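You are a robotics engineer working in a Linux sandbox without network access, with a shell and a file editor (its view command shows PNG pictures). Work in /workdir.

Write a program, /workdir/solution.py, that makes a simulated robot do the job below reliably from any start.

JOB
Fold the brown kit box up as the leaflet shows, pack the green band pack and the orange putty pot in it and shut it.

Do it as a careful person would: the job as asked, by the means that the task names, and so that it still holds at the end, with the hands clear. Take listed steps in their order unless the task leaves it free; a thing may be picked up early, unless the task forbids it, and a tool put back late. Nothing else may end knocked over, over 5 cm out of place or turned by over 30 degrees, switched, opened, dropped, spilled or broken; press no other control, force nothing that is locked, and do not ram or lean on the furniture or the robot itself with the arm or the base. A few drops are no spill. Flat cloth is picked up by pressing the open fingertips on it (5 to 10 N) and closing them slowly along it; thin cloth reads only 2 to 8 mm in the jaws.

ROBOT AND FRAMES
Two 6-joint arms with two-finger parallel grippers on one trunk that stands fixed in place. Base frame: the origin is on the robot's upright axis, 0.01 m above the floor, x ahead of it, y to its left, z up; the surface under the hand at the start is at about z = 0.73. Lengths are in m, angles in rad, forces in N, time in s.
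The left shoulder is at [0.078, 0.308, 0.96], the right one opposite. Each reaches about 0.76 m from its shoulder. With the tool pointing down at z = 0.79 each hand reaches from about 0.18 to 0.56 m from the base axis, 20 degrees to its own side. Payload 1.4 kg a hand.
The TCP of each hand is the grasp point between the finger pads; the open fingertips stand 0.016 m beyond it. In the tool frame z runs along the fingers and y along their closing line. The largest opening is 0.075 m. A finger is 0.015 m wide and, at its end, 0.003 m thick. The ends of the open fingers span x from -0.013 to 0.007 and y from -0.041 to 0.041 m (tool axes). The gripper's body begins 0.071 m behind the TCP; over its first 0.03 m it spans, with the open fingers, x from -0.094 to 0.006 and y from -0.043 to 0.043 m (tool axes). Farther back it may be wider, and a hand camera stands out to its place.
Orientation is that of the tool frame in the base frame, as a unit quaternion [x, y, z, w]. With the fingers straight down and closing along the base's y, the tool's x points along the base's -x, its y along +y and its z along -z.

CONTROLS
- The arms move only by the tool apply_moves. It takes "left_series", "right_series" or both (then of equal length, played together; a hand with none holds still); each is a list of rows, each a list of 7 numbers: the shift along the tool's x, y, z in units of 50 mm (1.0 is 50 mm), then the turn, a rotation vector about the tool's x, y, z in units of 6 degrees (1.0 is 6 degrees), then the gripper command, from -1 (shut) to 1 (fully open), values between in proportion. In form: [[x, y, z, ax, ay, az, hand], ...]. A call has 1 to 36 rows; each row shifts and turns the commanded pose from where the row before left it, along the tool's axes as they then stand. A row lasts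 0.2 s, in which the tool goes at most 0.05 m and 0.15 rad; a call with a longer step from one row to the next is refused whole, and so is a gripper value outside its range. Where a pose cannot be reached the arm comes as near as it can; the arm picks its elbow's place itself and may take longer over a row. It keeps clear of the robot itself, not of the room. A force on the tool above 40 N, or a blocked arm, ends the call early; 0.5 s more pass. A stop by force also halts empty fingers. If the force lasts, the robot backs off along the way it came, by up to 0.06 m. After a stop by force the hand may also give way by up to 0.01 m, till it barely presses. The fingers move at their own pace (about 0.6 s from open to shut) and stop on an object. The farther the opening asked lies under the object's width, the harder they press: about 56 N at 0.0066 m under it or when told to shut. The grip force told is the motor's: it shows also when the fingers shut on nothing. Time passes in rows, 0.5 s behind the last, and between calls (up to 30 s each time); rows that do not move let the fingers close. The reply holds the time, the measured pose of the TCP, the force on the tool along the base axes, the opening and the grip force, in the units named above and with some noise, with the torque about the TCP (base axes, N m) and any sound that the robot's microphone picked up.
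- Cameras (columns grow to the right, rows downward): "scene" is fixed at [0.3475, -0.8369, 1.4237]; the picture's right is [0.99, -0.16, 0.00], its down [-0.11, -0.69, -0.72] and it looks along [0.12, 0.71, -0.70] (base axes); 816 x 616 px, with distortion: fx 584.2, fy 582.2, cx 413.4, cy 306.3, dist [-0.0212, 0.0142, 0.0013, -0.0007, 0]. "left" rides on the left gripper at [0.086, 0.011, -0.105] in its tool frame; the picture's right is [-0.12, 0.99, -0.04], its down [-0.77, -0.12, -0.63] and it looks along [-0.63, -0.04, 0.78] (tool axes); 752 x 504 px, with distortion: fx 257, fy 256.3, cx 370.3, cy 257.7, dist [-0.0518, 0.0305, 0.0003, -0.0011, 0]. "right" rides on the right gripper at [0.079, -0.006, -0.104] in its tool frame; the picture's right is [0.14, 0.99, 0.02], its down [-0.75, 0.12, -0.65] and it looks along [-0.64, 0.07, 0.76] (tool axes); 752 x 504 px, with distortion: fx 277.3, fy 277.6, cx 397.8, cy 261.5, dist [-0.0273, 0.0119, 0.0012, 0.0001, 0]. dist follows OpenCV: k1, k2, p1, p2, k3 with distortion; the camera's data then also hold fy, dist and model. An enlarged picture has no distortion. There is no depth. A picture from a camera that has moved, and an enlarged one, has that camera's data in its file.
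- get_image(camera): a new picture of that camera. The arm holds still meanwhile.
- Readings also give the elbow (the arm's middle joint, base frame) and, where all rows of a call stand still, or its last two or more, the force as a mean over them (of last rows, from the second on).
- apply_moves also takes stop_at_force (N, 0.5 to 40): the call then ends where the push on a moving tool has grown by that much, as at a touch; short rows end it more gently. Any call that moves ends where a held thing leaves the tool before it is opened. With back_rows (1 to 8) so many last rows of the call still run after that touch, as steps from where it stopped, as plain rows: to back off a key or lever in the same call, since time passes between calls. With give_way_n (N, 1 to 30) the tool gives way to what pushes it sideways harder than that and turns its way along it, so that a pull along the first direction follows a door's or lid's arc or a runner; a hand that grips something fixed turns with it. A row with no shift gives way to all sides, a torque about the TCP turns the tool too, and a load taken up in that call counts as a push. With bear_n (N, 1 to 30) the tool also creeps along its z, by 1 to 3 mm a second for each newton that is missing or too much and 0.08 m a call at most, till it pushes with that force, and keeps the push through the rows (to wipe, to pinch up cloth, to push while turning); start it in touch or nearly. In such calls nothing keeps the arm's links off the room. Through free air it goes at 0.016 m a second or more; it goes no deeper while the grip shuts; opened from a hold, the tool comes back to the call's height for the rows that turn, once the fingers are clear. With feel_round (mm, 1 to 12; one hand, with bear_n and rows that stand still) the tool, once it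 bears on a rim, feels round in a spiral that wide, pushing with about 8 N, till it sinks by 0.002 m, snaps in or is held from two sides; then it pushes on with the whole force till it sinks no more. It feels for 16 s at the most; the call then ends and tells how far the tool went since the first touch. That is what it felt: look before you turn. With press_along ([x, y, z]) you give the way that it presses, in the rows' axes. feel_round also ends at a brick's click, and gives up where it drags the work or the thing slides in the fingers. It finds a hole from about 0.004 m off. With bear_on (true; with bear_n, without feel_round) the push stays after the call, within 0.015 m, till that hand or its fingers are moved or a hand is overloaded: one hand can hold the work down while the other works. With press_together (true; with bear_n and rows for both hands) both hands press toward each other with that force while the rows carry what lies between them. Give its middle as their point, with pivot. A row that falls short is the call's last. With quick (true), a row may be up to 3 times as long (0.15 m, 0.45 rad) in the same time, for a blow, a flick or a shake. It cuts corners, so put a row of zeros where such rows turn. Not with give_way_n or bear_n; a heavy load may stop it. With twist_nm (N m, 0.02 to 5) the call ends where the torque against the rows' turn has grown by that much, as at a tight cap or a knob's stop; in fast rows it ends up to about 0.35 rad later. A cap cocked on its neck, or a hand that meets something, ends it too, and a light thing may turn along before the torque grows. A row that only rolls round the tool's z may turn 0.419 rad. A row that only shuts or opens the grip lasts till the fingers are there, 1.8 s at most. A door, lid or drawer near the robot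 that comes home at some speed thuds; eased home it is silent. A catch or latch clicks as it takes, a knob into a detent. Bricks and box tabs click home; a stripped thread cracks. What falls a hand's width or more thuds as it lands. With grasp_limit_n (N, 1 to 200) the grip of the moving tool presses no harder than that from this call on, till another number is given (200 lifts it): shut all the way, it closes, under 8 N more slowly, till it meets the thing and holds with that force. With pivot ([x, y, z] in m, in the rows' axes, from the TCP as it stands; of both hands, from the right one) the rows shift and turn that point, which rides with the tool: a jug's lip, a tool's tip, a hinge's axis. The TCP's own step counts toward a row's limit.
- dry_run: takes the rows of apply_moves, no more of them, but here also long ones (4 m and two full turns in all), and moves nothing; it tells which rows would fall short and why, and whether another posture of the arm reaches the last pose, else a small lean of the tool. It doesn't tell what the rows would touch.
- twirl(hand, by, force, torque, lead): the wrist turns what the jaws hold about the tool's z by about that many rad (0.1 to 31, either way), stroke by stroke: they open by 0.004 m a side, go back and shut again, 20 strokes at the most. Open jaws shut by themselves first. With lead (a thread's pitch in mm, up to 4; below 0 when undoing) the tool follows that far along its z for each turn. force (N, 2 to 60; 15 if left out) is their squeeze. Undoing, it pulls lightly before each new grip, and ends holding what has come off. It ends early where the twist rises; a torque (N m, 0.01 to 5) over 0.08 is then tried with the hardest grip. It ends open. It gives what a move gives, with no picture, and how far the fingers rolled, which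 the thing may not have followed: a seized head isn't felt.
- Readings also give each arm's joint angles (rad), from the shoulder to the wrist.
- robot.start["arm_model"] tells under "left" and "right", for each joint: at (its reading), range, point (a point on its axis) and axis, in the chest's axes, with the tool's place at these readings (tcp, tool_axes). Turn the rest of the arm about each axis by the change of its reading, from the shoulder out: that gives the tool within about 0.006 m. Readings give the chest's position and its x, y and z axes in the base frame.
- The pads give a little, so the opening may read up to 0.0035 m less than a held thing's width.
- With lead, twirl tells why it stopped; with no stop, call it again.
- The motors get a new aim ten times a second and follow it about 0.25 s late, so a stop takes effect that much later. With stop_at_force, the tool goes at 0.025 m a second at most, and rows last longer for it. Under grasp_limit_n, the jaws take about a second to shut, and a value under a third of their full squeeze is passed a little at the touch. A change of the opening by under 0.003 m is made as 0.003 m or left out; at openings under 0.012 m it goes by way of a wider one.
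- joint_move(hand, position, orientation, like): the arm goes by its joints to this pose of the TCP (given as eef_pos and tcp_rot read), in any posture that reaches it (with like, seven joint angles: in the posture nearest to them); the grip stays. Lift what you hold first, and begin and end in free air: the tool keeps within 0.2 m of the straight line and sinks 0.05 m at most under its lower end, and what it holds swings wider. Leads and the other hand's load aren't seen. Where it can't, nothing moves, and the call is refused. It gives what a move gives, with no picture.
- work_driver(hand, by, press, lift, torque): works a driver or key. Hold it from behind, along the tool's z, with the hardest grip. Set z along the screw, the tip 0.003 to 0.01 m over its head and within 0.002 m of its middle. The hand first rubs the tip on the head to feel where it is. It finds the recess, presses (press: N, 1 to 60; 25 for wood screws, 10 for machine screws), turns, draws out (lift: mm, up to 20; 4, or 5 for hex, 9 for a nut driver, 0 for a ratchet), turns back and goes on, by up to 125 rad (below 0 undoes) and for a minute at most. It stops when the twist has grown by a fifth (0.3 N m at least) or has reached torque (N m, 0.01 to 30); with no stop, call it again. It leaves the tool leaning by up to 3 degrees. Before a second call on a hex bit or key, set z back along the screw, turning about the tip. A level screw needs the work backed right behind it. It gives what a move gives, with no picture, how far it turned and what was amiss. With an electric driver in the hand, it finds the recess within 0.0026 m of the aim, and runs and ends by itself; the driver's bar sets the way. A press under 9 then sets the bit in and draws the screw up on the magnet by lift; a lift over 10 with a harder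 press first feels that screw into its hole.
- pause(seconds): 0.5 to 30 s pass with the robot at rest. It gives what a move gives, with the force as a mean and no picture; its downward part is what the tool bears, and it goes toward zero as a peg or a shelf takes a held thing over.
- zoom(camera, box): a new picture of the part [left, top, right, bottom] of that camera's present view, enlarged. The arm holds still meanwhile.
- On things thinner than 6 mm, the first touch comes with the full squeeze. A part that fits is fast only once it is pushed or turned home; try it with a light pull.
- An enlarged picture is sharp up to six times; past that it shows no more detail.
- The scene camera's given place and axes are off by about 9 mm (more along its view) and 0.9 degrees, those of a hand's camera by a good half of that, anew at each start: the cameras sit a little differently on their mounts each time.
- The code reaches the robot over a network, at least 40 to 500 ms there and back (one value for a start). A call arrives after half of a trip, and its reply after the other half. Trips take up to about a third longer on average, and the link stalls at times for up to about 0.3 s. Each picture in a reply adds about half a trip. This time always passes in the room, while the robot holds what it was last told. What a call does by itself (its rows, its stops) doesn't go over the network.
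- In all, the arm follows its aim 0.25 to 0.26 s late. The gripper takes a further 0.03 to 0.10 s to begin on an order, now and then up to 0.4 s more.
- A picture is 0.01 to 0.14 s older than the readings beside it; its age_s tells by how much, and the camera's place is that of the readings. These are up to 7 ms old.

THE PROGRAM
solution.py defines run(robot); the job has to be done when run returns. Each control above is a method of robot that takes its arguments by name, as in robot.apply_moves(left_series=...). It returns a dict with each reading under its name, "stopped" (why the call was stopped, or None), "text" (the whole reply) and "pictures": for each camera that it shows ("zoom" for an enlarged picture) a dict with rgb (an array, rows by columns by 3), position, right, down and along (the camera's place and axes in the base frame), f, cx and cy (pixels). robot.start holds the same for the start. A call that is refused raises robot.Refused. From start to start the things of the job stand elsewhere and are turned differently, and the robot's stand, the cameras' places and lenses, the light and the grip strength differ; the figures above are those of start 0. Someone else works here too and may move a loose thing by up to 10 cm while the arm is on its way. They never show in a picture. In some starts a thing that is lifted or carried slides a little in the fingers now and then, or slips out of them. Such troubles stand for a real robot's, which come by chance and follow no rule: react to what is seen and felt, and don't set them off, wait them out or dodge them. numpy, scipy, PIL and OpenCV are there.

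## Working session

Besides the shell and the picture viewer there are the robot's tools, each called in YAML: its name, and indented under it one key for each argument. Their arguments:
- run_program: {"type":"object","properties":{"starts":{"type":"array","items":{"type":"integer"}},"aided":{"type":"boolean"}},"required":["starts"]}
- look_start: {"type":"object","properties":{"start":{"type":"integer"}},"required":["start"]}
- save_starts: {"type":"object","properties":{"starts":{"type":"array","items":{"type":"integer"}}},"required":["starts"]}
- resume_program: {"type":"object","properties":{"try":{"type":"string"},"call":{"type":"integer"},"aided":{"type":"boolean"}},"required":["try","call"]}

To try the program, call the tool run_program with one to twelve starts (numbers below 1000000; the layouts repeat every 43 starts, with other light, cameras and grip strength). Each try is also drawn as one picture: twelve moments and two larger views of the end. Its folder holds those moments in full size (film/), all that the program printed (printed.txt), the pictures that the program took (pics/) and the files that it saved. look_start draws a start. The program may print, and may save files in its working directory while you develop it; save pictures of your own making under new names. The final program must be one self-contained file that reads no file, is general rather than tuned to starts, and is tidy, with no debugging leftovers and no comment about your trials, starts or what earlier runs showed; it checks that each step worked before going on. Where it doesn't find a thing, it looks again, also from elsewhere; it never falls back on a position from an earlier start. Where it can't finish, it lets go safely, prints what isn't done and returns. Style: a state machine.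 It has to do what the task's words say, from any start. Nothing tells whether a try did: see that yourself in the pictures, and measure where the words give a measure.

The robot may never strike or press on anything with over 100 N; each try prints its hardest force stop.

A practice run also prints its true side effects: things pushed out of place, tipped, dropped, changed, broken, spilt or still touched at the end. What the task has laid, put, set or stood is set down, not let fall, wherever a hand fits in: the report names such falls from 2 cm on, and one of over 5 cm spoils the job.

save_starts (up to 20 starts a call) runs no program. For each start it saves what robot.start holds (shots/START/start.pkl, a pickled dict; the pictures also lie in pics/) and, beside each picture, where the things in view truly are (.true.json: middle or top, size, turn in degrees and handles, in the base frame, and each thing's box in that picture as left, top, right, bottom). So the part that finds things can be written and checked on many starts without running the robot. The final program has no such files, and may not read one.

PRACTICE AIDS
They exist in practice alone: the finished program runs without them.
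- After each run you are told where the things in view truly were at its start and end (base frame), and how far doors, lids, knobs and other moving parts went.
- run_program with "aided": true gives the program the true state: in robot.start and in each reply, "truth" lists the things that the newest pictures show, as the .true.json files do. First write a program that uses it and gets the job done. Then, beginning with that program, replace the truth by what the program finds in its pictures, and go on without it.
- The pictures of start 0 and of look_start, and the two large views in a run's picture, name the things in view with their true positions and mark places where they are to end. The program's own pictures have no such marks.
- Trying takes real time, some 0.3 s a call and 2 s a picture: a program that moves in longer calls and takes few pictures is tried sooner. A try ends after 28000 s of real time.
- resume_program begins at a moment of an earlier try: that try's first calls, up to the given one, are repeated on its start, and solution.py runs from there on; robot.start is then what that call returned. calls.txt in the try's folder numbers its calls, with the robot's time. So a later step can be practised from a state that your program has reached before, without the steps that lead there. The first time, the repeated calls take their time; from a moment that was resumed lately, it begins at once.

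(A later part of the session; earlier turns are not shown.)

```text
truly, at the start (base frame, m): brown kit box middle [0.295, -0.149, 0.747], turned 176.0 degrees; green band pack middle [0.514, 0.027, 0.764], turned 102.0 degrees; brown kit box inside top [0.295, -0.15, 0.748], turned 176.0 degrees; orange putty pot middle [0.531, -0.071, 0.767], turned 116.0 degrees; red plug middle [0.212, 0.418, 0.762], turned -95.0 degrees; black plug middle [0.208, 0.387, 0.762], turned 83.0 degrees; brown kit box left back ear middle [0.405, -0.264, 0.747], turned to -0.0 degrees (shut 90.0, open 0.0); blue plug middle [0.215, 0.449, 0.762], turned 83.0 degrees; yellow plug middle [0.205, 0.357, 0.762], turned 83.0 degrees; brown kit box left lid wing middle [0.388, -0.37, 0.747], turned to -0.0 degrees (shut 90.0, open 0.0); green plug middle [0.202, 0.326, 0.762], turned 83.0 degrees; suction unit middle [0.29, 0.227, 0.804], turned 174.0 degrees; brown kit box back wall middle [0.288, -0.257, 0.747], turned to 0.0 degrees (shut 90.0, open 0.0); red lead middle [0.439, 0.393, 0.758]; black lead middle [0.436, 0.362, 0.758]; brown kit box lid middle [0.281, -0.359, 0.747], turned to 0.5 degrees (shut 90.0, open 0.0)
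truly, at the end (base frame, m): brown kit box middle [0.338, -0.057, 0.747], turned -174.0 degrees; brown kit box inside top [0.338, -0.058, 0.748], turned -174.0 degrees; blue shorts middle [0.247, -0.583, 0.777], its own corners (two of the hem, then the upper outer ends) [[0.198, -0.566, 0.746], [0.191, -0.692, 0.746], [0.298, -0.714, 0.75], [0.341, -0.573, 0.748]], the middle of its top edge [0.256, -0.665, 0.746], 18% lying open; suction unit middle [0.29, 0.227, 0.804], turned 174.0 degrees; electrotherapy board middle [0.429, 0.302, 0.75], turned 174.0 degrees; brown kit box right back ear middle [0.284, -0.141, 0.773], turned to 90.1 degrees (shut 90.0, open 0.0); brown kit box back wall middle [0.346, -0.139, 0.773], turned to 87.8 degrees (shut 90.0, open 0.0); muscle stimulator middle [0.548, 0.199, 0.804], turned 174.0 degrees
truly, parts that move: brown kit box left back ear turns from 90 (shut) to 0 (open) degrees: -0 at the start, -19.1 to 160.7 on the way, 90.2 at the end; brown kit box left lid wing turns from 90 (shut) to 0 (open) degrees: -0 at the start, -0 to 158 on the way, 91.5 at the end; brown kit box back wall turns from 90 (shut) to 0 (open) degrees: 0 at the start, -3.1 to 90.6 on the way, 87.8 at the end; brown kit box lid turns from 90 (shut) to 0 (open) degrees: 0.5 at the start, -2.6 to 94.6 on the way, 94.6 at the end; brown kit box left side turns from 90 (shut) to 0 (open) degrees: -0 at the start, -0 to 143.7 on the way, 89.7 at the end; brown kit box lid flap turns from 90 (shut) to 0 (open) degrees: 0.1 at the start, -2 to 123.4 on the way, 85.2 at the end; brown kit box front wall turns from 90 (shut) to 0 (open) degrees: 0 at the start, -0.8 to 91 on the way, 89.5 at the end; brown kit box right side turns from 90 (shut) to 0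 (open) degrees: 0 at the start, 0 to 145.8 on the way, 89.7 at the end

start 49: the program ran to its end; ended at 1519 s after 763 calls; force stops 0; side effects: none; picture: runs/094_start49/film.png
truly, at the start (base frame, m): brown kit box middle [0.45, -0.13, 0.74], turned 175.0 degrees; green band pack middle [0.682, 0.009, 0.757], turned 100.0 degrees; brown kit box inside top [0.45, -0.132, 0.741], turned 175.0 degrees; orange putty pot middle [0.656, -0.105, 0.76], turned -60.0 degrees; brown kit box right back ear middle [0.324, -0.228, 0.74], turned to 0.0 degrees (shut 90.0, open 0.0); blue plug middle [0.287, 0.394, 0.755], turned 91.0 degrees; red plug middle [0.289, 0.363, 0.755], turned -86.0 degrees; black plug middle [0.29, 0.332, 0.755], turned 92.0 degrees; brown kit box right side middle [0.332, -0.121, 0.74], turned to 0.0 degrees (shut 90.0, open 0.0); brown kit box back wall middle [0.442, -0.238, 0.74], turned to -0.0 degrees (shut 90.0, open 0.0); brown kit box right lid wing middle [0.326, -0.335, 0.74], turned to 0.0 degrees (shut 90.0, open 0.0); yellow plug middle [0.291, 0.301, 0.755], turned 91.0 degrees; green plug middle [0.293, 0.27, 0.755], turned 92.0 degrees; brown kit box lid middle [0.434, -0.34, 0.74], turned to 0.0 degrees (shut 90.0, open 0.0); brown kit box right front ear middle [0.341, -0.013, 0.74], turned to -0.0 degrees (shut 90.0, open 0.0); suction unit middle [0.395, 0.186, 0.797], turned -178.0 degrees
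truly, at the end (base frame, m): brown kit box middle [0.406, -0.091, 0.74], turned 173.0 degrees; blue plug middle [0.287, 0.394, 0.755], turned 91.0 degrees; red plug middle [0.289, 0.363, 0.755], turned -86.0 degrees; blue lead middle [0.516, 0.404, 0.751]; blue shorts middle [0.473, -0.616, 0.771], its own corners (two of the hem, then the upper outer ends) [[0.422, -0.61, 0.74], [0.434, -0.728, 0.74], [0.543, -0.737, 0.743], [0.562, -0.586, 0.742]], the middle of its top edge [0.495, -0.694, 0.74], 19% lying open; red lead middle [0.517, 0.372, 0.751]; suction unit middle [0.395, 0.186, 0.797], turned -178.0 degrees; electrotherapy board middle [0.521, 0.282, 0.743], turned -178.0 degrees; brown kit box back wall middle [0.396, -0.173, 0.767], turned to 87.9 degrees (shut 90.0, open 0.0); brown kit box left back ear middle [0.459, -0.176, 0.767], turned to 91.8 degrees (shut 90.0, open 0.0)
truly, parts that move: brown kit box right back ear turns from 90 (shut) to 0 (open) degrees: 0 at the start, -26.1 to 161.2 on the way, 91.3 at the end; brown kit box right side turns from 90 (shut) to 0 (open) degrees: 0 at the start, 0 to 145.7 on the way, 89.6 at the end; brown kit box back wall turns from 90 (shut) to 0 (open) degrees: -0 at the start, -1.6 to 90.6 on the way, 87.9 at the end; brown kit box right lid wing turns from 90 (shut) to 0 (open) degrees: 0 at the start, 0 to 160.2 on the way, 93.1 at the end; brown kit box lid turns from 90 (shut) to 0 (open) degrees: 0 at the start, -0.3 to 93.9 on the way, 93.9 at the end; brown kit box right front ear turns from 90 (shut) to 0 (open) degrees: -0 at the start, -26.1 to 134 on the way, 89.6 at the end; brown kit box left back ear turns from 90 (shut) to 0 (open) degrees: 0 at the start, -10.7 to 164.4 on the way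, 91.8 at the end; brown kit box front wall turns from 90 (shut) to 0 (open) degrees: -0 at the start, -0 to 92.5 on the way, 89.6 at the end

start 106: the program ran to its end; ended at 1935 s after 894 calls; force stops 0; side effects: none; picture: runs/094_start106/film.png
truly, at the start (base frame, m): brown kit box middle [0.463, -0.063, 0.742], turned -180.0 degrees; green band pack middle [0.707, 0.067, 0.76], turned -116.0 degrees; brown kit box inside top [0.463, -0.065, 0.744], turned -180.0 degrees; orange putty pot middle [0.655, -0.039, 0.763], turned -157.0 degrees; brown kit box right back ear middle [0.345, -0.171, 0.742], turned to 0.0 degrees (shut 90.0, open 0.0); brown kit box right side middle [0.345, -0.063, 0.742], turned to 0.0 degrees (shut 90.0, open 0.0); brown kit box right front ear middle [0.345, 0.044, 0.742], turned to -0.0 degrees (shut 90.0, open 0.0); brown kit box inner wall middle [0.463, 0.104, 0.742], turned to -0.0 degrees (shut 90.0, open 0.0); brown kit box wall top middle [0.463, 0.075, 0.742], turned to -0.0 degrees (shut 90.0, open 0.0); brown kit box right lid wing middle [0.355, -0.278, 0.742], turned to 0.0 degrees (shut 90.0, open 0.0); suction unit middle [0.483, 0.254, 0.799], turned 174.0 degrees; brown kit box back wall middle [0.463, -0.171, 0.742], turned to -0.0 degrees (shut 90.0, open 0.0); brown kit box front wall middle [0.463, 0.045, 0.742], turned to -0.0 degrees (shut 90.0, open 0.0); brown kit box lid middle [0.463, -0.274, 0.742], turned to 0.0 degrees (shut 90.0, open 0.0); green plug middle [0.393, 0.352, 0.758], turned 84.0 degrees; yellow plug middle [0.397, 0.383, 0.758], turned 83.0 degrees
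truly, at the end (base frame, m): brown kit box middle [0.391, -0.024, 0.742], turned -178.0 degrees; brown kit box inside top [0.391, -0.026, 0.744], turned -178.0 degrees; blue shorts middle [0.443, -0.551, 0.774], its own corners (two of the hem, then the upper outer ends) [[0.393, -0.537, 0.742], [0.387, -0.656, 0.742], [0.494, -0.681, 0.746], [0.535, -0.535, 0.744]], the middle of its top edge [0.453, -0.631, 0.742], 19% lying open; suction unit middle [0.483, 0.254, 0.799], turned 174.0 degrees; blue lead middle [0.634, 0.452, 0.754]; black lead middle [0.628, 0.389, 0.754]
truly, parts that move: brown kit box right back ear turns from 90 (shut) to 0 (open) degrees: 0 at the start, -19.5 to 166.6 on the way, 90.1 at the end; brown kit box right side turns from 90 (shut) to 0 (open) degrees: 0 at the start, 0 to 143.2 on the way, 90.4 at the end; brown kit box right front ear turns from 90 (shut) to 0 (open) degrees: -0 at the start, -19.6 to 125.6 on the way, 89.6 at the end; brown kit box inner wall turns from 90 (shut) to 0 (open) degrees: -0 at the start, -0 to 111.2 on the way, 92.8 at the end; brown kit box wall top turns from 90 (shut) to 0 (open) degrees: -0 at the start, -0 to 88.9 on the way, 86.4 at the end; brown kit box right lid wing turns from 90 (shut) to 0 (open) degrees: 0 at the start, 0 to 162.5 on the way, 94.8 at the end; brown kit box back wall turns from 90 (shut) to 0 (open) degrees: -0 at the start, -2 to 90.6 on the way, 87.8 at the end; brown kit box front wall turns from 90 (shut) to 0 (open) degrees: -0 at the start, -0 to 93.9 on the way, 89.5 at the end

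start 64: the program ran to its end; ended at 1818 s after 825 calls; force stops 0; side effects: none; picture: runs/094_start64/film.png
truly, at the start (base frame, m): brown kit box middle [0.416, -0.194, 0.751], turned 165.0 degrees; green band pack middle [0.657, 0.032, 0.768], turned 102.0 degrees; brown kit box inside top [0.416, -0.196, 0.752], turned 165.0 degrees; orange putty pot middle [0.638, -0.063, 0.771], turned -100.0 degrees; suction unit middle [0.407, 0.183, 0.808], turned 180.0 degrees; brown kit box back wall middle [0.388, -0.299, 0.751], turned to -0.0 degrees (shut 90.0, open 0.0); brown kit box right back ear middle [0.274, -0.267, 0.751], turned to 0.0 degrees (shut 90.0, open 0.0); brown kit box right side middle [0.302, -0.164, 0.751], turned to 0.0 degrees (shut 90.0, open 0.0); green plug middle [0.309, 0.271, 0.766], turned 90.0 degrees; brown kit box right front ear middle [0.33, -0.06, 0.751], turned to -0.0 degrees (shut 90.0, open 0.0); brown kit box lid middle [0.361, -0.398, 0.751], turned to 0.0 degrees (shut 90.0, open 0.0); brown kit box right lid wing middle [0.256, -0.374, 0.751], turned to 0.0 degrees (shut 90.0, open 0.0); brown kit box front wall middle [0.444, -0.09, 0.751], turned to -0.0 degrees (shut 90.0, open 0.0); brown kit box left back ear middle [0.502, -0.329, 0.751], turned to 0.0 degrees (shut 90.0, open 0.0); brown kit box left side middle [0.53, -0.225, 0.751], turned to 0.0 degrees (shut 90.0, open 0.0); yellow plug middle [0.309, 0.302, 0.766], turned 89.0 degrees
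truly, at the end (base frame, m): brown kit box middle [0.379, -0.105, 0.751], turned -178.0 degrees; blue shorts middle [0.448, -0.622, 0.782], its own corners (two of the hem, then the upper outer ends) [[0.397, -0.614, 0.751], [0.404, -0.733, 0.751], [0.512, -0.746, 0.754], [0.538, -0.597, 0.752]], the middle of its top edge [0.466, -0.701, 0.751], 19% lying open; brown kit box right back ear middle [0.319, -0.185, 0.777], turned to 90.3 degrees (shut 90.0, open 0.0); blue lead middle [0.538, 0.394, 0.762]; brown kit box back wall middle [0.382, -0.188, 0.777], turned to 87.9 degrees (shut 90.0, open 0.0); suction unit middle [0.407, 0.183, 0.808], turned 180.0 degrees; brown kit box right lid wing middle [0.292, -0.113, 0.78], turned to 91.1 degrees (shut 90.0, open 0.0); brown kit box right side middle [0.287, -0.108, 0.777], turned to 89.7 degrees (shut 90.0, open 0.0); brown kit box lid middle [0.379, -0.112, 0.801], turned to 94.6 degrees (shut 90.0, open 0.0); electrotherapy board middle [0.538, 0.272, 0.754], turned 180.0 degrees
truly, parts that move: brown kit box back wall turns from 90 (shut) to 0 (open) degrees: -0 at the start, -1.6 to 90.5 on the way, 87.9 at the end; brown kit box right back ear turns from 90 (shut) to 0 (open) degrees: 0 at the start, -30.8 to 158.4 on the way, 90.3 at the end; brown kit box right side turns from 90 (shut) to 0 (open) degrees: 0 at the start, 0 to 148 on the way, 89.7 at the end; brown kit box right front ear turns from 90 (shut) to 0 (open) degrees: -0 at the start, -33.2 to 128.7 on the way, 89.6 at the end; brown kit box lid turns from 90 (shut) to 0 (open) degrees: 0 at the start, 0 to 94.6 on the way, 94.6 at the end; brown kit box right lid wing turns from 90 (shut) to 0 (open) degrees: 0 at the start, 0 to 156.9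 on the way, 91.1 at the end; brown kit box front wall turns from 90 (shut) to 0 (open) degrees: -0 at the start, -1.2 to 92.7 on the way, 89.5 at the end; brown kit box left back ear turns from 90 (shut) to 0 (open) degrees: 0 at the start, -20 to 160.9 on the way, 92.8 at the end

start 65: the program ran to its end; ended at 2016 s after 804 calls; force stops 0; side effects: none; picture: runs/094_start65/film.png
truly, at the start (base frame, m): brown kit box middle [0.368, -0.175, 0.747], turned -176.0 degrees; green band pack middle [0.63, -0.001, 0.765], turned 95.0 degrees; brown kit box inside top [0.368, -0.176, 0.749], turned -176.0 degrees; orange putty pot middle [0.622, -0.129, 0.768], turned -134.0 degrees; blue plug middle [0.253, 0.362, 0.763], turned 90.0 degrees; red plug middle [0.254, 0.331, 0.763], turned -88.0 degrees; black plug middle [0.254, 0.3, 0.763], turned 90.0 degrees; brown kit box back wall middle [0.376, -0.283, 0.747], turned to -0.0 degrees (shut 90.0, open 0.0); brown kit box right side middle [0.25, -0.184, 0.747], turned to 0.0 degrees (shut 90.0, open 0.0); brown kit box right back ear middle [0.258, -0.291, 0.747], turned to 0.0 degrees (shut 90.0, open 0.0); yellow plug middle [0.254, 0.269, 0.763], turned 90.0 degrees; green plug middle [0.255, 0.238, 0.763], turned 90.0 degrees; brown kit box front wall middle [0.36, -0.067, 0.747], turned to -0.0 degrees (shut 90.0, open 0.0); brown kit box left side middle [0.485, -0.166, 0.747], turned to 0.0 degrees (shut 90.0, open 0.0); brown kit box right front ear middle [0.242, -0.076, 0.747], turned to -0.0 degrees (shut 90.0, open 0.0); brown kit box left back ear middle [0.493, -0.273, 0.747], turned to 0.0 degrees (shut 90.0, open 0.0)
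truly, at the end (base frame, m): brown kit box middle [0.38, -0.128, 0.747], turned -178.0 degrees; brown kit box inside top [0.38, -0.13, 0.749], turned -178.0 degrees; blue shorts middle [0.408, -0.653, 0.779], its own corners (two of the hem, then the upper outer ends) [[0.357, -0.645, 0.747], [0.365, -0.764, 0.747], [0.474, -0.776, 0.751], [0.498, -0.626, 0.749]], the middle of its top edge [0.428, -0.732, 0.747], 19% lying open; blue lead middle [0.482, 0.365, 0.759]; brown kit box right back ear middle [0.322, -0.209, 0.774], turned to 89.5 degrees (shut 90.0, open 0.0); red lead middle [0.482, 0.333, 0.759]; brown kit box back wall middle [0.384, -0.21, 0.774], turned to 87.8 degrees (shut 90.0, open 0.0); suction unit middle [0.355, 0.151, 0.804], turned -179.0 degrees; brown kit box left back ear middle [0.446, -0.204, 0.774], turned to 89.5 degrees (shut 90.0, open 0.0); brown kit box right lid wing middle [0.295, -0.136, 0.776], turned to 95.4 degrees (shut 90.0, open 0.0); electrotherapy board middle [0.484, 0.242, 0.751], turned -179.0 degrees; brown kit box right side middle [0.289, -0.132, 0.774], turned to 90.2 degrees (shut 90.0, open 0.0); brown kit box lid middle [0.381, -0.135, 0.797], turned to 94.7 degrees (shut 90.0, open 0.0)
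truly, parts that move: brown kit box back wall turns from 90 (shut) to 0 (open) degrees: -0 at the start, -1.5 to 90.5 on the way, 87.8 at the end; brown kit box right side turns from 90 (shut) to 0 (open) degrees: 0 at the start, 0 to 146.6 on the way, 90.2 at the end; brown kit box right back ear turns from 90 (shut) to 0 (open) degrees: 0 at the start, -27.9 to 158.1 on the way, 89.5 at the end; brown kit box front wall turns from 90 (shut) to 0 (open) degrees: -0 at the start, -0.8 to 93 on the way, 89.5 at the end; brown kit box left side turns from 90 (shut) to 0 (open) degrees: 0 at the start, 0 to 145.8 on the way, 89.7 at the end; brown kit box right front ear turns from 90 (shut) to 0 (open) degrees: -0 at the start, -27.9 to 119.5 on the way, 89.6 at the end; brown kit box left back ear turns from 90 (shut) to 0 (open) degrees: 0 at the start, -26.7 to 154.5 on the way, 89.5 at the end; brown kit box lid turns from 90 (shut) to 0 (open) degrees: 0 at the start, 0 to 94.7 on the way, 94.7 at the end

start 66: the program ran to its end; ended at 1901 s after 873 calls; force stops 0; side effects: none; picture: runs/094_start66/film.png
truly, at the start (base frame, m): brown kit box middle [0.419, -0.172, 0.732], turned -155.0 degrees; green band pack middle [0.706, -0.01, 0.749], turned 31.0 degrees; brown kit box inside top [0.42, -0.173, 0.733], turned -155.0 degrees; orange putty pot middle [0.675, -0.155, 0.752], turned 4.0 degrees; blue plug middle [0.328, 0.366, 0.747], turned 88.0 degrees; red plug middle [0.328, 0.335, 0.747], turned -90.0 degrees; black plug middle [0.328, 0.304, 0.747], turned 88.0 degrees; yellow plug middle [0.327, 0.273, 0.747], turned 88.0 degrees; brown kit box right side middle [0.312, -0.221, 0.732], turned to -0.0 degrees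 (shut 90.0, open 0.0); blue lead middle [0.557, 0.364, 0.743]; brown kit box right back ear middle [0.357, -0.319, 0.732], turned to 0.0 degrees (shut 90.0, open 0.0); green plug middle [0.327, 0.242, 0.747], turned 89.0 degrees; red lead middle [0.557, 0.332, 0.743]; brown kit box right front ear middle [0.267, -0.123, 0.732], turned to -0.0 degrees (shut 90.0, open 0.0); black lead middle [0.557, 0.301, 0.743]; brown kit box back wall middle [0.465, -0.27, 0.732], turned to -0.0 degrees (shut 90.0, open 0.0)
truly, at the end (base frame, m): brown kit box middle [0.392, -0.133, 0.732], turned -178.0 degrees; blue shorts middle [0.459, -0.652, 0.763], its own corners (two of the hem, then the upper outer ends) [[0.408, -0.643, 0.731], [0.414, -0.762, 0.732], [0.522, -0.777, 0.735], [0.549, -0.628, 0.733]], the middle of its top edge [0.477, -0.731, 0.732], 19% lying open; brown kit box right back ear middle [0.333, -0.214, 0.758], turned to 89.5 degrees (shut 90.0, open 0.0); brown kit box back wall middle [0.395, -0.215, 0.758], turned to 87.8 degrees (shut 90.0, open 0.0); blue lead middle [0.557, 0.364, 0.743]; brown kit box right lid wing middle [0.307, -0.141, 0.761], turned to 93.9 degrees (shut 90.0, open 0.0); brown kit box right side middle [0.3, -0.136, 0.758], turned to 89.9 degrees (shut 90.0, open 0.0); brown kit box lid middle [0.392, -0.14, 0.781], turned to 94.7 degrees (shut 90.0, open 0.0); red lead middle [0.557, 0.332, 0.743]; suction unit middle [0.425, 0.153, 0.789], turned 179.0 degrees
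truly, parts that move: brown kit box right side turns from 90 (shut) to 0 (open) degrees: -0 at the start, -0 to 148.1 on the way, 89.9 at the end; brown kit box right back ear turns from 90 (shut) to 0 (open) degrees: 0 at the start, -33.6 to 164.5 on the way, 89.5 at the end; brown kit box right front ear turns from 90 (shut) to 0 (open) degrees: -0 at the start, -33.7 to 128.1 on the way, 89.6 at the end; brown kit box back wall turns from 90 (shut) to 0 (open) degrees: -0 at the start, -1.5 to 90.6 on the way, 87.8 at the end; brown kit box right lid wing turns from 90 (shut) to 0 (open) degrees: 0 at the start, 0 to 161.7 on the way, 93.9 at the end; brown kit box front wall turns from 90 (shut) to 0 (open) degrees: -0 at the start, -0 to 92.3 on the way, 89.6 at the end; brown kit box wall top turns from 90 (shut) to 0 (open) degrees: -0 at the start, -0.3 to 81.3 on the way, 77.2 at the end; brown kit box left side turns from 90 (shut) to 0 (open) degrees: 0 at the start, 0 to 141.3 on the way, 89.7 at the end

start 67: the program ran to its end; ended at 1585 s after 792 calls; force stops 0; side effects: none; picture: runs/094_start67/film.png
truly, at the start (base frame, m): brown kit box middle [0.333, -0.166, 0.749], turned 177.0 degrees; green band pack middle [0.601, -0.022, 0.766], turned 75.0 degrees; brown kit box inside top [0.333, -0.168, 0.75], turned 177.0 degrees; orange putty pot middle [0.573, -0.145, 0.769], turned 165.0 degrees; brown kit box back wall middle [0.328, -0.274, 0.749], turned to -0.0 degrees (shut 90.0, open 0.0); blue plug middle [0.265, 0.367, 0.764], turned 88.0 degrees; brown kit box right back ear middle [0.21, -0.268, 0.749], turned to 0.0 degrees (shut 90.0, open 0.0); red plug middle [0.265, 0.335, 0.764], turned -90.0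 degrees; black plug middle [0.264, 0.305, 0.764], turned 88.0 degrees; brown kit box lid middle [0.323, -0.377, 0.749], turned to 0.0 degrees (shut 90.0, open 0.0); brown kit box right side middle [0.215, -0.161, 0.749], turned to -0.0 degrees (shut 90.0, open 0.0); yellow plug middle [0.263, 0.274, 0.764], turned 88.0 degrees; brown kit box right lid wing middle [0.216, -0.376, 0.749], turned to 0.0 degrees (shut 90.0, open 0.0); brown kit box left back ear middle [0.446, -0.279, 0.749], turned to 0.0 degrees (shut 90.0, open 0.0); green plug middle [0.263, 0.243, 0.764], turned 89.0 degrees; brown kit box left side middle [0.451, -0.172, 0.749], turned to 0.0 degrees (shut 90.0, open 0.0)
truly, at the end (base frame, m): brown kit box middle [0.376, -0.121, 0.749], turned 175.0 degrees; brown kit box inside top [0.375, -0.122, 0.75], turned 175.0 degrees; blue shorts middle [0.388, -0.653, 0.78], its own corners (two of the hem, then the upper outer ends) [[0.337, -0.643, 0.749], [0.341, -0.763, 0.749], [0.449, -0.778, 0.752], [0.478, -0.629, 0.75]], the middle of its top edge [0.405, -0.732, 0.749], 19% lying open; blue lead middle [0.494, 0.362, 0.76]; red lead middle [0.493, 0.331, 0.76]; brown kit box right back ear middle [0.306, -0.193, 0.775], turned to 89.7 degrees (shut 90.0, open 0.0); brown kit box back wall middle [0.368, -0.203, 0.776], turned to 87.8 degrees (shut 90.0, open 0.0); black lead middle [0.493, 0.299, 0.76]; yellow lead middle [0.493, 0.269, 0.76]; suction unit middle [0.36, 0.153, 0.806], turned 179.0 degrees; green lead middle [0.492, 0.238, 0.76]; electrotherapy board middle [0.492, 0.24, 0.752], turned 179.0 degrees; brown kit box lid middle [0.375, -0.128, 0.799], turned to 94.7 degrees (shut 90.0, open 0.0); brown kit box right lid wing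 middle [0.289, -0.117, 0.778], turned to 92.4 degrees (shut 90.0, open 0.0); brown kit box right side middle [0.285, -0.112, 0.776], turned to 90.3 degrees (shut 90.0, open 0.0)
truly, parts that move: brown kit box back wall turns from 90 (shut) to 0 (open) degrees: -0 at the start, -2.1 to 90.5 on the way, 87.8 at the end; brown kit box right back ear turns from 90 (shut) to 0 (open) degrees: 0 at the start, -17.2 to 167.3 on the way, 89.7 at the end; brown kit box lid turns from 90 (shut) to 0 (open) degrees: 0 at the start, -0.1 to 94.7 on the way, 94.7 at the end; brown kit box right side turns from 90 (shut) to 0 (open) degrees: -0 at the start, -0 to 142.4 on the way, 90.3 at the end; brown kit box right lid wing turns from 90 (shut) to 0 (open) degrees: 0 at the start, 0 to 159.8 on the way, 92.4 at the end; brown kit box left back ear turns from 90 (shut) to 0 (open) degrees: 0 at the start, -25.4 to 153.3 on the way, 89.5 at the end; brown kit box left side turns from 90 (shut) to 0 (open) degrees: 0 at the start, 0 to 145.4 on the way, 89.7 at the end; brown kit box left lid wing turns from 90 (shut) to 0 (open) degrees: 0 at the start, 0 to 165.4 on the way, 98 at the end

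start 69: the program ran to its end; ended at 1434 s after 724 calls; force stops 0; side effects: none; picture: runs/094_start69/film.png
truly, at the start (base frame, m): brown kit box middle [0.347, -0.038, 0.748], turned -150.0 degrees; green band pack middle [0.555, 0.166, 0.766], turned 102.0 degrees; brown kit box inside top [0.348, -0.039, 0.75], turned -150.0 degrees; orange putty pot middle [0.521, 0.071, 0.769], turned 143.0 degrees; red plug middle [0.154, 0.476, 0.764], turned -84.0 degrees; black plug middle [0.157, 0.445, 0.764], turned 94.0 degrees; blue plug middle [0.151, 0.507, 0.764], turned 94.0 degrees; brown kit box right lid wing middle [0.359, -0.278, 0.748], turned to 0.0 degrees (shut 90.0, open 0.0); yellow plug middle [0.159, 0.414, 0.764], turned 94.0 degrees; green plug middle [0.162, 0.384, 0.764], turned 95.0 degrees; suction unit middle [0.284, 0.301, 0.805], turned -178.0 degrees; brown kit box right back ear middle [0.297, -0.19, 0.748], turned to 0.0 degrees (shut 90.0, open 0.0); red lead middle [0.382, 0.495, 0.759]; black lead middle [0.385, 0.464, 0.759]; blue lead middle [0.379, 0.527, 0.759]; yellow lead middle [0.387, 0.434, 0.759]
truly, at the end (base frame, m): brown kit box middle [0.378, 0.009, 0.748], turned -176.0 degrees; blue shorts middle [0.379, -0.494, 0.779], its own corners (two of the hem, then the upper outer ends) [[0.327, -0.49, 0.748], [0.344, -0.608, 0.748], [0.453, -0.612, 0.752], [0.466, -0.461, 0.75]], the middle of its top edge [0.404, -0.571, 0.748], 19% lying open; red plug middle [0.154, 0.476, 0.764], turned -84.0 degrees; black plug middle [0.157, 0.445, 0.764], turned 94.0 degrees; blue plug middle [0.151, 0.507, 0.764], turned 94.0 degrees; yellow plug middle [0.159, 0.414, 0.764], turned 94.0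 degrees; suction unit middle [0.284, 0.301, 0.805], turned -178.0 degrees; red lead middle [0.382, 0.495, 0.759]; black lead middle [0.385, 0.464, 0.759]; blue lead middle [0.379, 0.527, 0.759]; yellow lead middle [0.387, 0.434, 0.759]; green lead middle [0.39, 0.403, 0.759]; electrotherapy board middle [0.39, 0.405, 0.752], turned -175.0 degrees; muscle stimulator middle [0.527, 0.326, 0.805], turned -175.0 degrees; red plug middle [0.61, 0.515, 0.764], turned -85.0 degrees; black plug middle [0.612, 0.484, 0.764], turned -82.0 degrees
truly, parts that move: brown kit box right lid wing turns from 90 (shut) to 0 (open) degrees: 0 at the start, 0 to 161 on the way, 94.2 at the end; brown kit box right back ear turns from 90 (shut) to 0 (open) degrees: 0 at the start, -25.8 to 160.6 on the way, 89.5 at the end; brown kit box back wall turns from 90 (shut) to 0 (open) degrees: -0 at the start, -1.5 to 90.6 on the way, 87.8 at the end; brown kit box left side turns from 90 (shut) to 0 (open) degrees: 0 at the start, 0 to 143.1 on the way, 89.7 at the end; brown kit box left back ear turns from 90 (shut) to 0 (open) degrees: 0 at the start, -19.1 to 162 on the way, 89.5 at the end; brown kit box right side turns from 90 (shut) to 0 (open) degrees: 0 at the start, 0 to 145.5 on the way, 89.8 at the end; brown kit box front wall turns from 90 (shut) to 0 (open) degrees: -0 at the start, -0 to 92.6 on the way, 89.5 at the end; brown kit box lid turns from 90 (shut) to 0 (open) degrees: 0 at the start, -0.1 to 94.7 on the way, 94.7 at the end

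start 70: the program ran to its end; ended at 1673 s after 711 calls; force stops 0; side effects: none; picture: runs/094_start70/film.png
truly, at the start (base frame, m): brown kit box middle [0.424, 0.017, 0.737], turned -147.0 degrees; green band pack middle [0.596, 0.194, 0.754], turned 101.0 degrees; brown kit box inside top [0.425, 0.015, 0.738], turned -147.0 degrees; orange putty pot middle [0.643, 0.071, 0.757], turned -177.0 degrees; blue plug middle [0.216, 0.536, 0.752], turned 96.0 degrees; brown kit box right side middle [0.325, -0.047, 0.737], turned to 0.0 degrees (shut 90.0, open 0.0); red plug middle [0.22, 0.505, 0.752], turned -82.0 degrees; black plug middle [0.224, 0.474, 0.752], turned 96.0 degrees; brown kit box right back ear middle [0.383, -0.137, 0.737], turned to 0.0 degrees (shut 90.0, open 0.0); yellow plug middle [0.228, 0.444, 0.752], turned 96.0 degrees; blue lead middle [0.443, 0.564, 0.748]; red lead middle [0.447, 0.533, 0.748]; green plug middle [0.231, 0.413, 0.752], turned 97.0 degrees; brown kit box right front ear middle [0.267, 0.043, 0.737], turned to -0.0 degrees (shut 90.0, open 0.0); black lead middle [0.451, 0.502, 0.748]; yellow lead middle [0.455, 0.472, 0.748]
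truly, at the end (base frame, m): brown kit box middle [0.392, 0.057, 0.737], turned -177.0 degrees; suction unit middle [0.34, 0.337, 0.794], turned -173.0 degrees; green lead middle [0.458, 0.44, 0.748]; electrotherapy board middle [0.458, 0.443, 0.74], turned -173.0 degrees; blue shorts middle [0.482, -0.456, 0.768], its own corners (two of the hem, then the upper outer ends) [[0.43, -0.454, 0.736], [0.451, -0.571, 0.736], [0.56, -0.571, 0.74], [0.568, -0.42, 0.738]], the middle of its top edge [0.51, -0.532, 0.736], 19% lying open; muscle stimulator middle [0.598, 0.369, 0.794], turned -173.0 degrees; brown kit box wall top middle [0.388, 0.136, 0.789], turned to 93.1 degrees (shut 90.0, open 0.0); brown kit box front wall middle [0.388, 0.139, 0.763], turned to 89.5 degrees (shut 90.0, open 0.0); brown kit box inner wall middle [0.388, 0.132, 0.763], turned to 86.1 degrees (shut 90.0, open 0.0); brown kit box lid flap middle [0.388, 0.128, 0.761], turned to 85.1 degrees (shut 90.0, open 0.0)
truly, parts that move: brown kit box right side turns from 90 (shut) to 0 (open) degrees: 0 at the start, 0 to 146.2 on the way, 90 at the end; brown kit box right back ear turns from 90 (shut) to 0 (open) degrees: 0 at the start, -27.8 to 161.2 on the way, 89.5 at the end; brown kit box right front ear turns from 90 (shut) to 0 (open) degrees: -0 at the start, -27.9 to 131.7 on the way, 89.6 at the end; brown kit box back wall turns from 90 (shut) to 0 (open) degrees: -0 at the start, -1.5 to 90.6 on the way, 87.8 at the end; brown kit box right lid wing turns from 90 (shut) to 0 (open) degrees: 0 at the start, 0 to 157.7 on the way, 92.4 at the end; brown kit box front wall turns from 90 (shut) to 0 (open) degrees: -0 at the start, -0 to 92.8 on the way, 89.5 at the end; brown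 kit box wall top turns from 90 (shut) to 0 (open) degrees: -0 at the start, -0 to 96.3 on the way, 93.1 at the end; brown kit box left side turns from 90 (shut) to 0 (open) degrees: 0 at the start, 0 to 138.7 on the way, 89.7 at the end
```

```bash
cd /workdir; ./S 094; awk -F'[# ]' '$2>=600' runs/094_start55/log.txt | grep -E "item|TROUBLE|planned (Take|Nudge)|tip" | sed -E 's/ +/ /g' | cut -c1-110 | sed -n '4,48p'
```

```text
49 sides@19 ears@142 front@263 back_ears@384 wings@391 back@567 pack@628 shut@710 check@752 None@762 
50 sides@21 uncover@115 sides@139 ears@203 front@340 [#455 a move was cut short] [#569 jaws do not hold rolled wall] [#613 jaws do not hold rolled wall] back_ears@686 wings@693 back@940 pack@1013 shut@1060 check@1106 None@1116 
52 sides@20 uncover@81 sides@104 uncover@104 sides@126 ears@181 front@292 [#404 a move was cut short] back_ears@512 wings@519 back@703 pack@762 shut@833 check@874 None@884 
55 sides@19 ears@142 front@259 back_ears@378 wings@384 back@605 pack@662 Not done: packing the band pack and the putty pot, and all that follows it (the green band pack cannot be taken).
64 sides@20 ears@148 [#235 left arm finds no free way] front@281 back_ears@401 wings@408 back@627 pack@692 shut@774 check@814 None@824 
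65 sides@20 ears@151 [#247 left arm finds no free way] front@293 [#389 a move was cut short] back_ears@421 wings@429 back@615 pack@675 shut@741 check@775 [#784 a move was cut short] None@803 
66 sides@20 ears@192 front@322 back_ears@441 wings@448 back@686 pack@743 [#761 orange putty pot has slipped out of jaws] shut@821 check@862 None@872 
67 sides@21 ears@179 front@301 back_ears@420 wings@427 back@631 pack@687 shut@740 check@781 None@791 
69 sides@20 ears@130 front@262 back_ears@380 wings@387 back@573 pack@631 shut@676 check@715 None@723 
70 sides@19 ears@178 front@276 back_ears@397 wings@403 back@575 pack@632 shut@669 check@701 None@710 
95 sides@21 uncover@91 sides@112 ears@163 [#252 left arm finds no free way] front@297 back_ears@415 wings@422 back@613 pack@671 shut@737 check@773 None@783 
106 sides@19 ears@190 front@318 back_ears@429 wings@435 back@684 pack@740 [#779 green band pack is no longer where it wa] shut@846 check@885 None@893 
#611 t1397.8 right tip [-249.6 -497.2 236.8] lag [ 2.3 -0.3 -1.6] F [ 2.3 -2.8 1.1] gap 63.5 0.0 tilt [-8. 9.7
#622 t1412.5 left tip [-7.9 21. 0.7] lag [-0.9 -0.2 5.4] F [-4.7 4.4 7.3] gap 0.0 44.6 tilt [-1.8 -0.4]
#623 t1413.9 left tip [-8.7 20.1 -0.5] lag [-2.6 10.5 14.7] F [ 0.1 0.1 20.7] gap 0.0 44.3 tilt [-1.4 -0.4]
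#630 t1425.3 right tip [ -7.3 -277.3 2.4] lag [-0.2 0.8 4.2] F [ 3.6 -0.1 11.5] gap 69.2 0.1 tilt [-0.5 -6.8]
#635 t1431.4 right tip [ -6.4 -250. 2.9] lag [ -1.8 -36. -3.6] F [ 2.9 -9.4 6.8] gap 69.9 4.3 tilt [-0.9 -6.8]
#638 t1440.3 right tip [ -7.3 -213.9 101.1] lag [ -4.3 -27.5 -3.1] F [ 3.6 -6. 4.1] gap 69.9 2.9 tilt [-0.2 -7
#665 item orang 1.0 [710. 3. 753.] 90 [701. 10. 769.] 167.0 0
#665 item green 1.0 [692. 106. 754.] 88 [686. 110. 766.] -92.0 0
#667 item green 1.0 [694. 105. 755.] 88 [686. 110. 766.] -92.0 0
#667 item orang 1.0 [714. 2. 754.] 90 [701. 10. 769.] 167.0 0
#667 planned Take right orang e-65 s60 t17 l48 r-1 a-1 g75
#667 planned Nudge left v-12 t-43 l58
#669 item orang 1.0 [709. -6. 754.] 90 [701. 10. 769.] 167.0 0
#676 t1529.5 left tip [309.2 -38.3 36.1] lag [ 5.3 -3.2 9.2] F [-9.2 5.7 4.9] gap 0.0 41.4 tilt [-38.1 31.7]
#679 item orang 1.0 [709. 2. 753.] 90 [701. 8. 769.] 164.0 0
#679 item green 1.0 [691. 105. 753.] 88 [686. 110. 766.] -92.0 0
#681 item green 1.0 [694. 105. 756.] 88 [686. 110. 766.] -92.0 0
#681 item orang 1.0 [716. 0. 754.] 90 [701. 8. 769.] 164.0 0
#681 planned Take left orang e-115 s60 t-14 l48 r2 a-0 g75
#681 planned Nudge left v-12 t-43 l58
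#683 item orang 1.0 [710. -8. 754.] 90 [701. 8. 769.] 164.0 0
#690 t1558.4 left tip [308.7 -38.9 36.3] lag [ 3.3 -3.1 9.6] F [-4.6 2.4 3.9] gap 0.0 43.4 tilt [-38.1 31.6]
#693 item orang 1.0 [710. 0. 753.] 90 [701. 6. 769.] 158.0 0
#693 item green 1.0 [691. 106. 753.] 88 [686. 110. 766.] -92.0 0
#695 item green 1.0 [694. 106. 756.] 88 [686. 110. 766.] -92.0 0
#695 item orang 1.0 [716. -2. 754.] 90 [701. 6. 769.] 158.0 0
#695 planned Take right orang e-66 s60 t18 l48 r-2 a-2 g75
#695 planned Nudge left v-12 t-44 l59
#697 item orang 1.0 [709. -9. 754.] 90 [701. 6. 769.] 158.0 0
#704 t1587.3 left tip [307.7 -40.7 36.3] lag [ 3. -3. 9.4] F [-4.4 2.6 4.2] gap 0.0 44.3 tilt [-37.9 32.1]
#707 item orang 1.0 [711. 8. 753.] 90 [703. 15. 769.] 171.0 0
#707 item green 1.0 [691. 106. 753.] 88 [686. 110. 766.] -92.0 0
#709 item green 1.0 [693. 106. 755.] 88 [686. 110. 766.] -92.0 0
#709 item orang 1.0 [717. 7. 754.] 90 [703. 15. 769.] 171.0 0
#709 planned Take right orang e-65 s60 t18 l49 r-2 a-4 g75
#709 planned Nudge left v-7 t-42 l58
#711 item orang 1.0 [712. -1. 754.] 90 [703. 15. 769.] 171.0 0
#717 t1616.2 left tip [310.4 -32.7 37. ] lag [ 1.5 -2.2 8.3] F [-0.7 0.2 2.2] gap 0.0 29.4 tilt [-40.6 28. ]
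#720 item orang 1.0 [711. 7. 753.] 90 [703. 13. 769.] 166.0 0
#720 item green 1.0 [690. 106. 753.] 88 [686. 110. 766.] -92.0 0
#722 item green 1.0 [692. 105. 755.] 88 [686. 110. 766.] -92.0 0
#722 item orang 1.0 [716. 6. 753.] 90 [703. 13. 769.] 166.0 0
#722 planned Take right orang e-65 s60 t16 l49 r-1 a-1 g75
#722 planned Nudge left v-8 t-42 l58
#724 item orang 1.0 [713. -3. 755.] 90 [703. 13. 769.] 166.0 0
```

```bash
cd /workdir && awk -F'[# ]' '$2>=724' runs/094_start55/log.txt | grep -E "item|TROUBLE|planned (Take|Nudge)|tip|stand" | sed -E 's/ +/ /g' | cut -c1-110 | awk '/item/{k=$3; if(l[k]==$9 $10)next; l[k]=$9 $10} /stand/{next} {print}'; ls runs/094_start55/pics | tail -60 | head -30 | tr '\n' ' '; grep -n -E "^(66[89]|67[0-9]) " runs/094_start55/calls.txt | cut -c1-150
```

```text
#724 item orang 1.0 [713. -3. 755.] 90 [703. 13. 769.] 166.0 0
#731 t1645.9 left tip [312.3 -35.3 36.8] lag [ 2.8 -3.8 9.4] F [-0.1 0.4 3.4] gap 0.0 43.4 tilt [-40.3 28.4]
#734 item orang 1.0 [712. 5. 753.] 90 [703. 12. 769.] 163.0 0
#734 item green 1.0 [691. 106. 754.] 88 [686. 110. 766.] -92.0 0
#736 planned Take right orang e-65 s60 t14 l49 r-1 a0 g75
#736 planned Nudge left v-12 t-43 l58
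#746 t1677.2 left tip [311.3 -37.8 36.1] lag [ 4.5 -4.8 11.3] F [-6. 2.8 4.3] gap 0.0 42.0 tilt [-38.3 31.5]
#749 item orang 1.0 [711. 14. 753.] 90 [704. 20. 769.] 177.0 0
#751 planned Take right orang e-64 s60 t15 l49 r-2 a-3 g75
#751 planned Nudge left v-6 t-41 l58
#760 t1707.4 left tip [314.9 -29.9 36.7] lag [ 2.6 -5.6 9.5] F [-0.8 1. 4.3] gap 0.0 44.6 tilt [-41.1 27.1]
#763 item orang 1.0 [713. 17. 753.] 90 [705. 24. 769.] -175.0 0
#763 item green 1.0 [690. 105. 753.] 88 [685. 110. 766.] -92.0 0
#765 planned Take right orang e-64 s60 t15 l50 r-2 a-3 g75
#765 planned Nudge left v-6 t-42 l59
#774 t1736.2 left tip [315.1 -26.3 36.8] lag [ 2.3 -5.3 9.9] F [-5. 4.3 4.9] gap 0.0 31.9 tilt [-41.4 27.2]
#777 item orang 1.0 [714. 13. 753.] 90 [706. 21. 769.] 177.0 0
#779 planned Take right orang e-64 s60 t15 l50 r-2 a-2 g75
#779 planned Nudge left v-12 t-42 l58
#787 t1763.9 left tip [313.9 -25.9 36.3] lag [ 1.6 -3.9 8.3] F [-8.1 4.3 3.7] gap 0.0 44.5 tilt [-38.3 30.9]
#790 item orang 0.86 [693. -4. 756.] 90 [676. 13. 783.] 127.0 79
#792 planned Take right orang e-65 s35 t12 l49 r-1 a-1 g75
#792 planned Nudge left v-6 t-22 l56
#797 t1787.9 left tip [297.6 -38.7 58.2] lag [ 6. -7.7 17.1] F [-1.1 -0.4 4.8] gap 0.0 44.5 tilt [-40.2 28.1]
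#800 item orang 1.0 [624. 27. 745.] 90 [615. 32. 765.] -10.0 166
#802 planned Take left orang e-116 s0 t-18 l38 r1 a-5 g75
#807 t1809.7 left tip [222. 3.7 9.8] lag [-1.1 -0.8 7.5] F [-3.5 1.6 8.5] gap 74.9 0.1 tilt [-24.7 25.3]
#808 t1812.7 left tip [222.8 3.7 12.1] lag [-0.2 -0.7 -0.2] F [-3. 0.4 -0.5] gap 53.6 12.4 tilt [-24.6 25.6]
#814 t1826.9 left tip [-26.2 -8.6 11.7] lag [ 0.6 -1.8 7. ] F [-2.6 3. 9.3] gap 53.6 13.1 tilt [-32.6 2.8]
#816 item orang 0.83 [378. -1. 746.] 90 [369. 3. 762.] 33.0 180
#823 t1871.7 right tip [-91.6 0.2 30.1] lag [-0. 0.2 4.2] F [-4.4 -4.3 0.8] gap 2.3 29.8 tilt [0.3 1.3]
#824 t1874.7 left tip [-109.9 477.4 235.9] lag [ 2.3 4. -2.7] F [2.8 2.4 1.6] gap 74.5 0.1 tilt [-10.1 -7.2]
#824 t1874.7 right tip [ -94.5 -104.6 28.4] lag [-1.4 1.2 0.4] F [ 2.4 3.9 -0.1] gap 2.3 31.4 tilt [0.4 1. ]
#827 planned Take right green e0 s130 t-5 l49 r-5 a-7 g70
#827 planned Nudge left v12 t20 l53
#838 t1906.7 left tip [303.3 184.2 29.1] lag [ 2.4 -4.2 8.4] F [-3.9 1.8 3.6] gap 0.0 43.1 tilt [-45.6 8.1]
#842 item green 0.87 [643. 107. 754.] 92 [640. 111. 766.] -88.0 0
772_left.json 772_left.png 781_left.json 781_left.png 783_left.json 783_left.png 785_left.json 785_left.png 795_left.json 795_left.png 797_left.json 797_left.png 800_left.json 800_left.png 811_left.json 811_left.png 813_left.json 813_left.png 815_left.json 815_left.png 825_left.json 825_left.png 827_left.json 827_left.png 829_left.json 829_left.png 839_left.json 839_left.png 841_left.json 841_left.png 668:668 1519.7 s apply_moves
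669:669 1520.0 s get_image
670:670 1522.9 s apply_moves
671:671 1523.9 s apply_moves
672:672 1525.2 s apply_moves
673:673 1526.3 s apply_moves
674:674 1527.3 s apply_moves
675:675 1528.5 s apply_moves
676:676 1529.5 s apply_moves
677:677 1536.1 s apply_moves
678:678 1539.2 s apply_moves
679:679 1539.6 s get_image
```

```bash
cd /workdir && rm -f tmp/m.png; ls runs/094_start55/pics | awk -F_ '$1>=660 && $1<=700' | grep png | tr '\n' ' '; python3 - <<'E'
import cv2,glob,numpy as np
fs=[f for f in sorted(glob.glob('runs/094_start55/pics/*_left.png')) if 700<=int(f.split('/')[-1].split('_')[0])<=760][:3]
print(fs)
cv2.imwrite('tmp/m.png',np.hstack([cv2.resize(cv2.imread(f)[60:400,150:600],None,fx=1.3,fy=1.3) for f in fs[:3]]))
E
```

```text
663_right.png 667_left.png 671_left.png 672_zoom.png 674_left.png 683_right.png 700_right.png ['runs/094_start55/pics/704_left.png', 'runs/094_start55/pics/721_left.png', 'runs/094_start55/pics/725_left.png']
```

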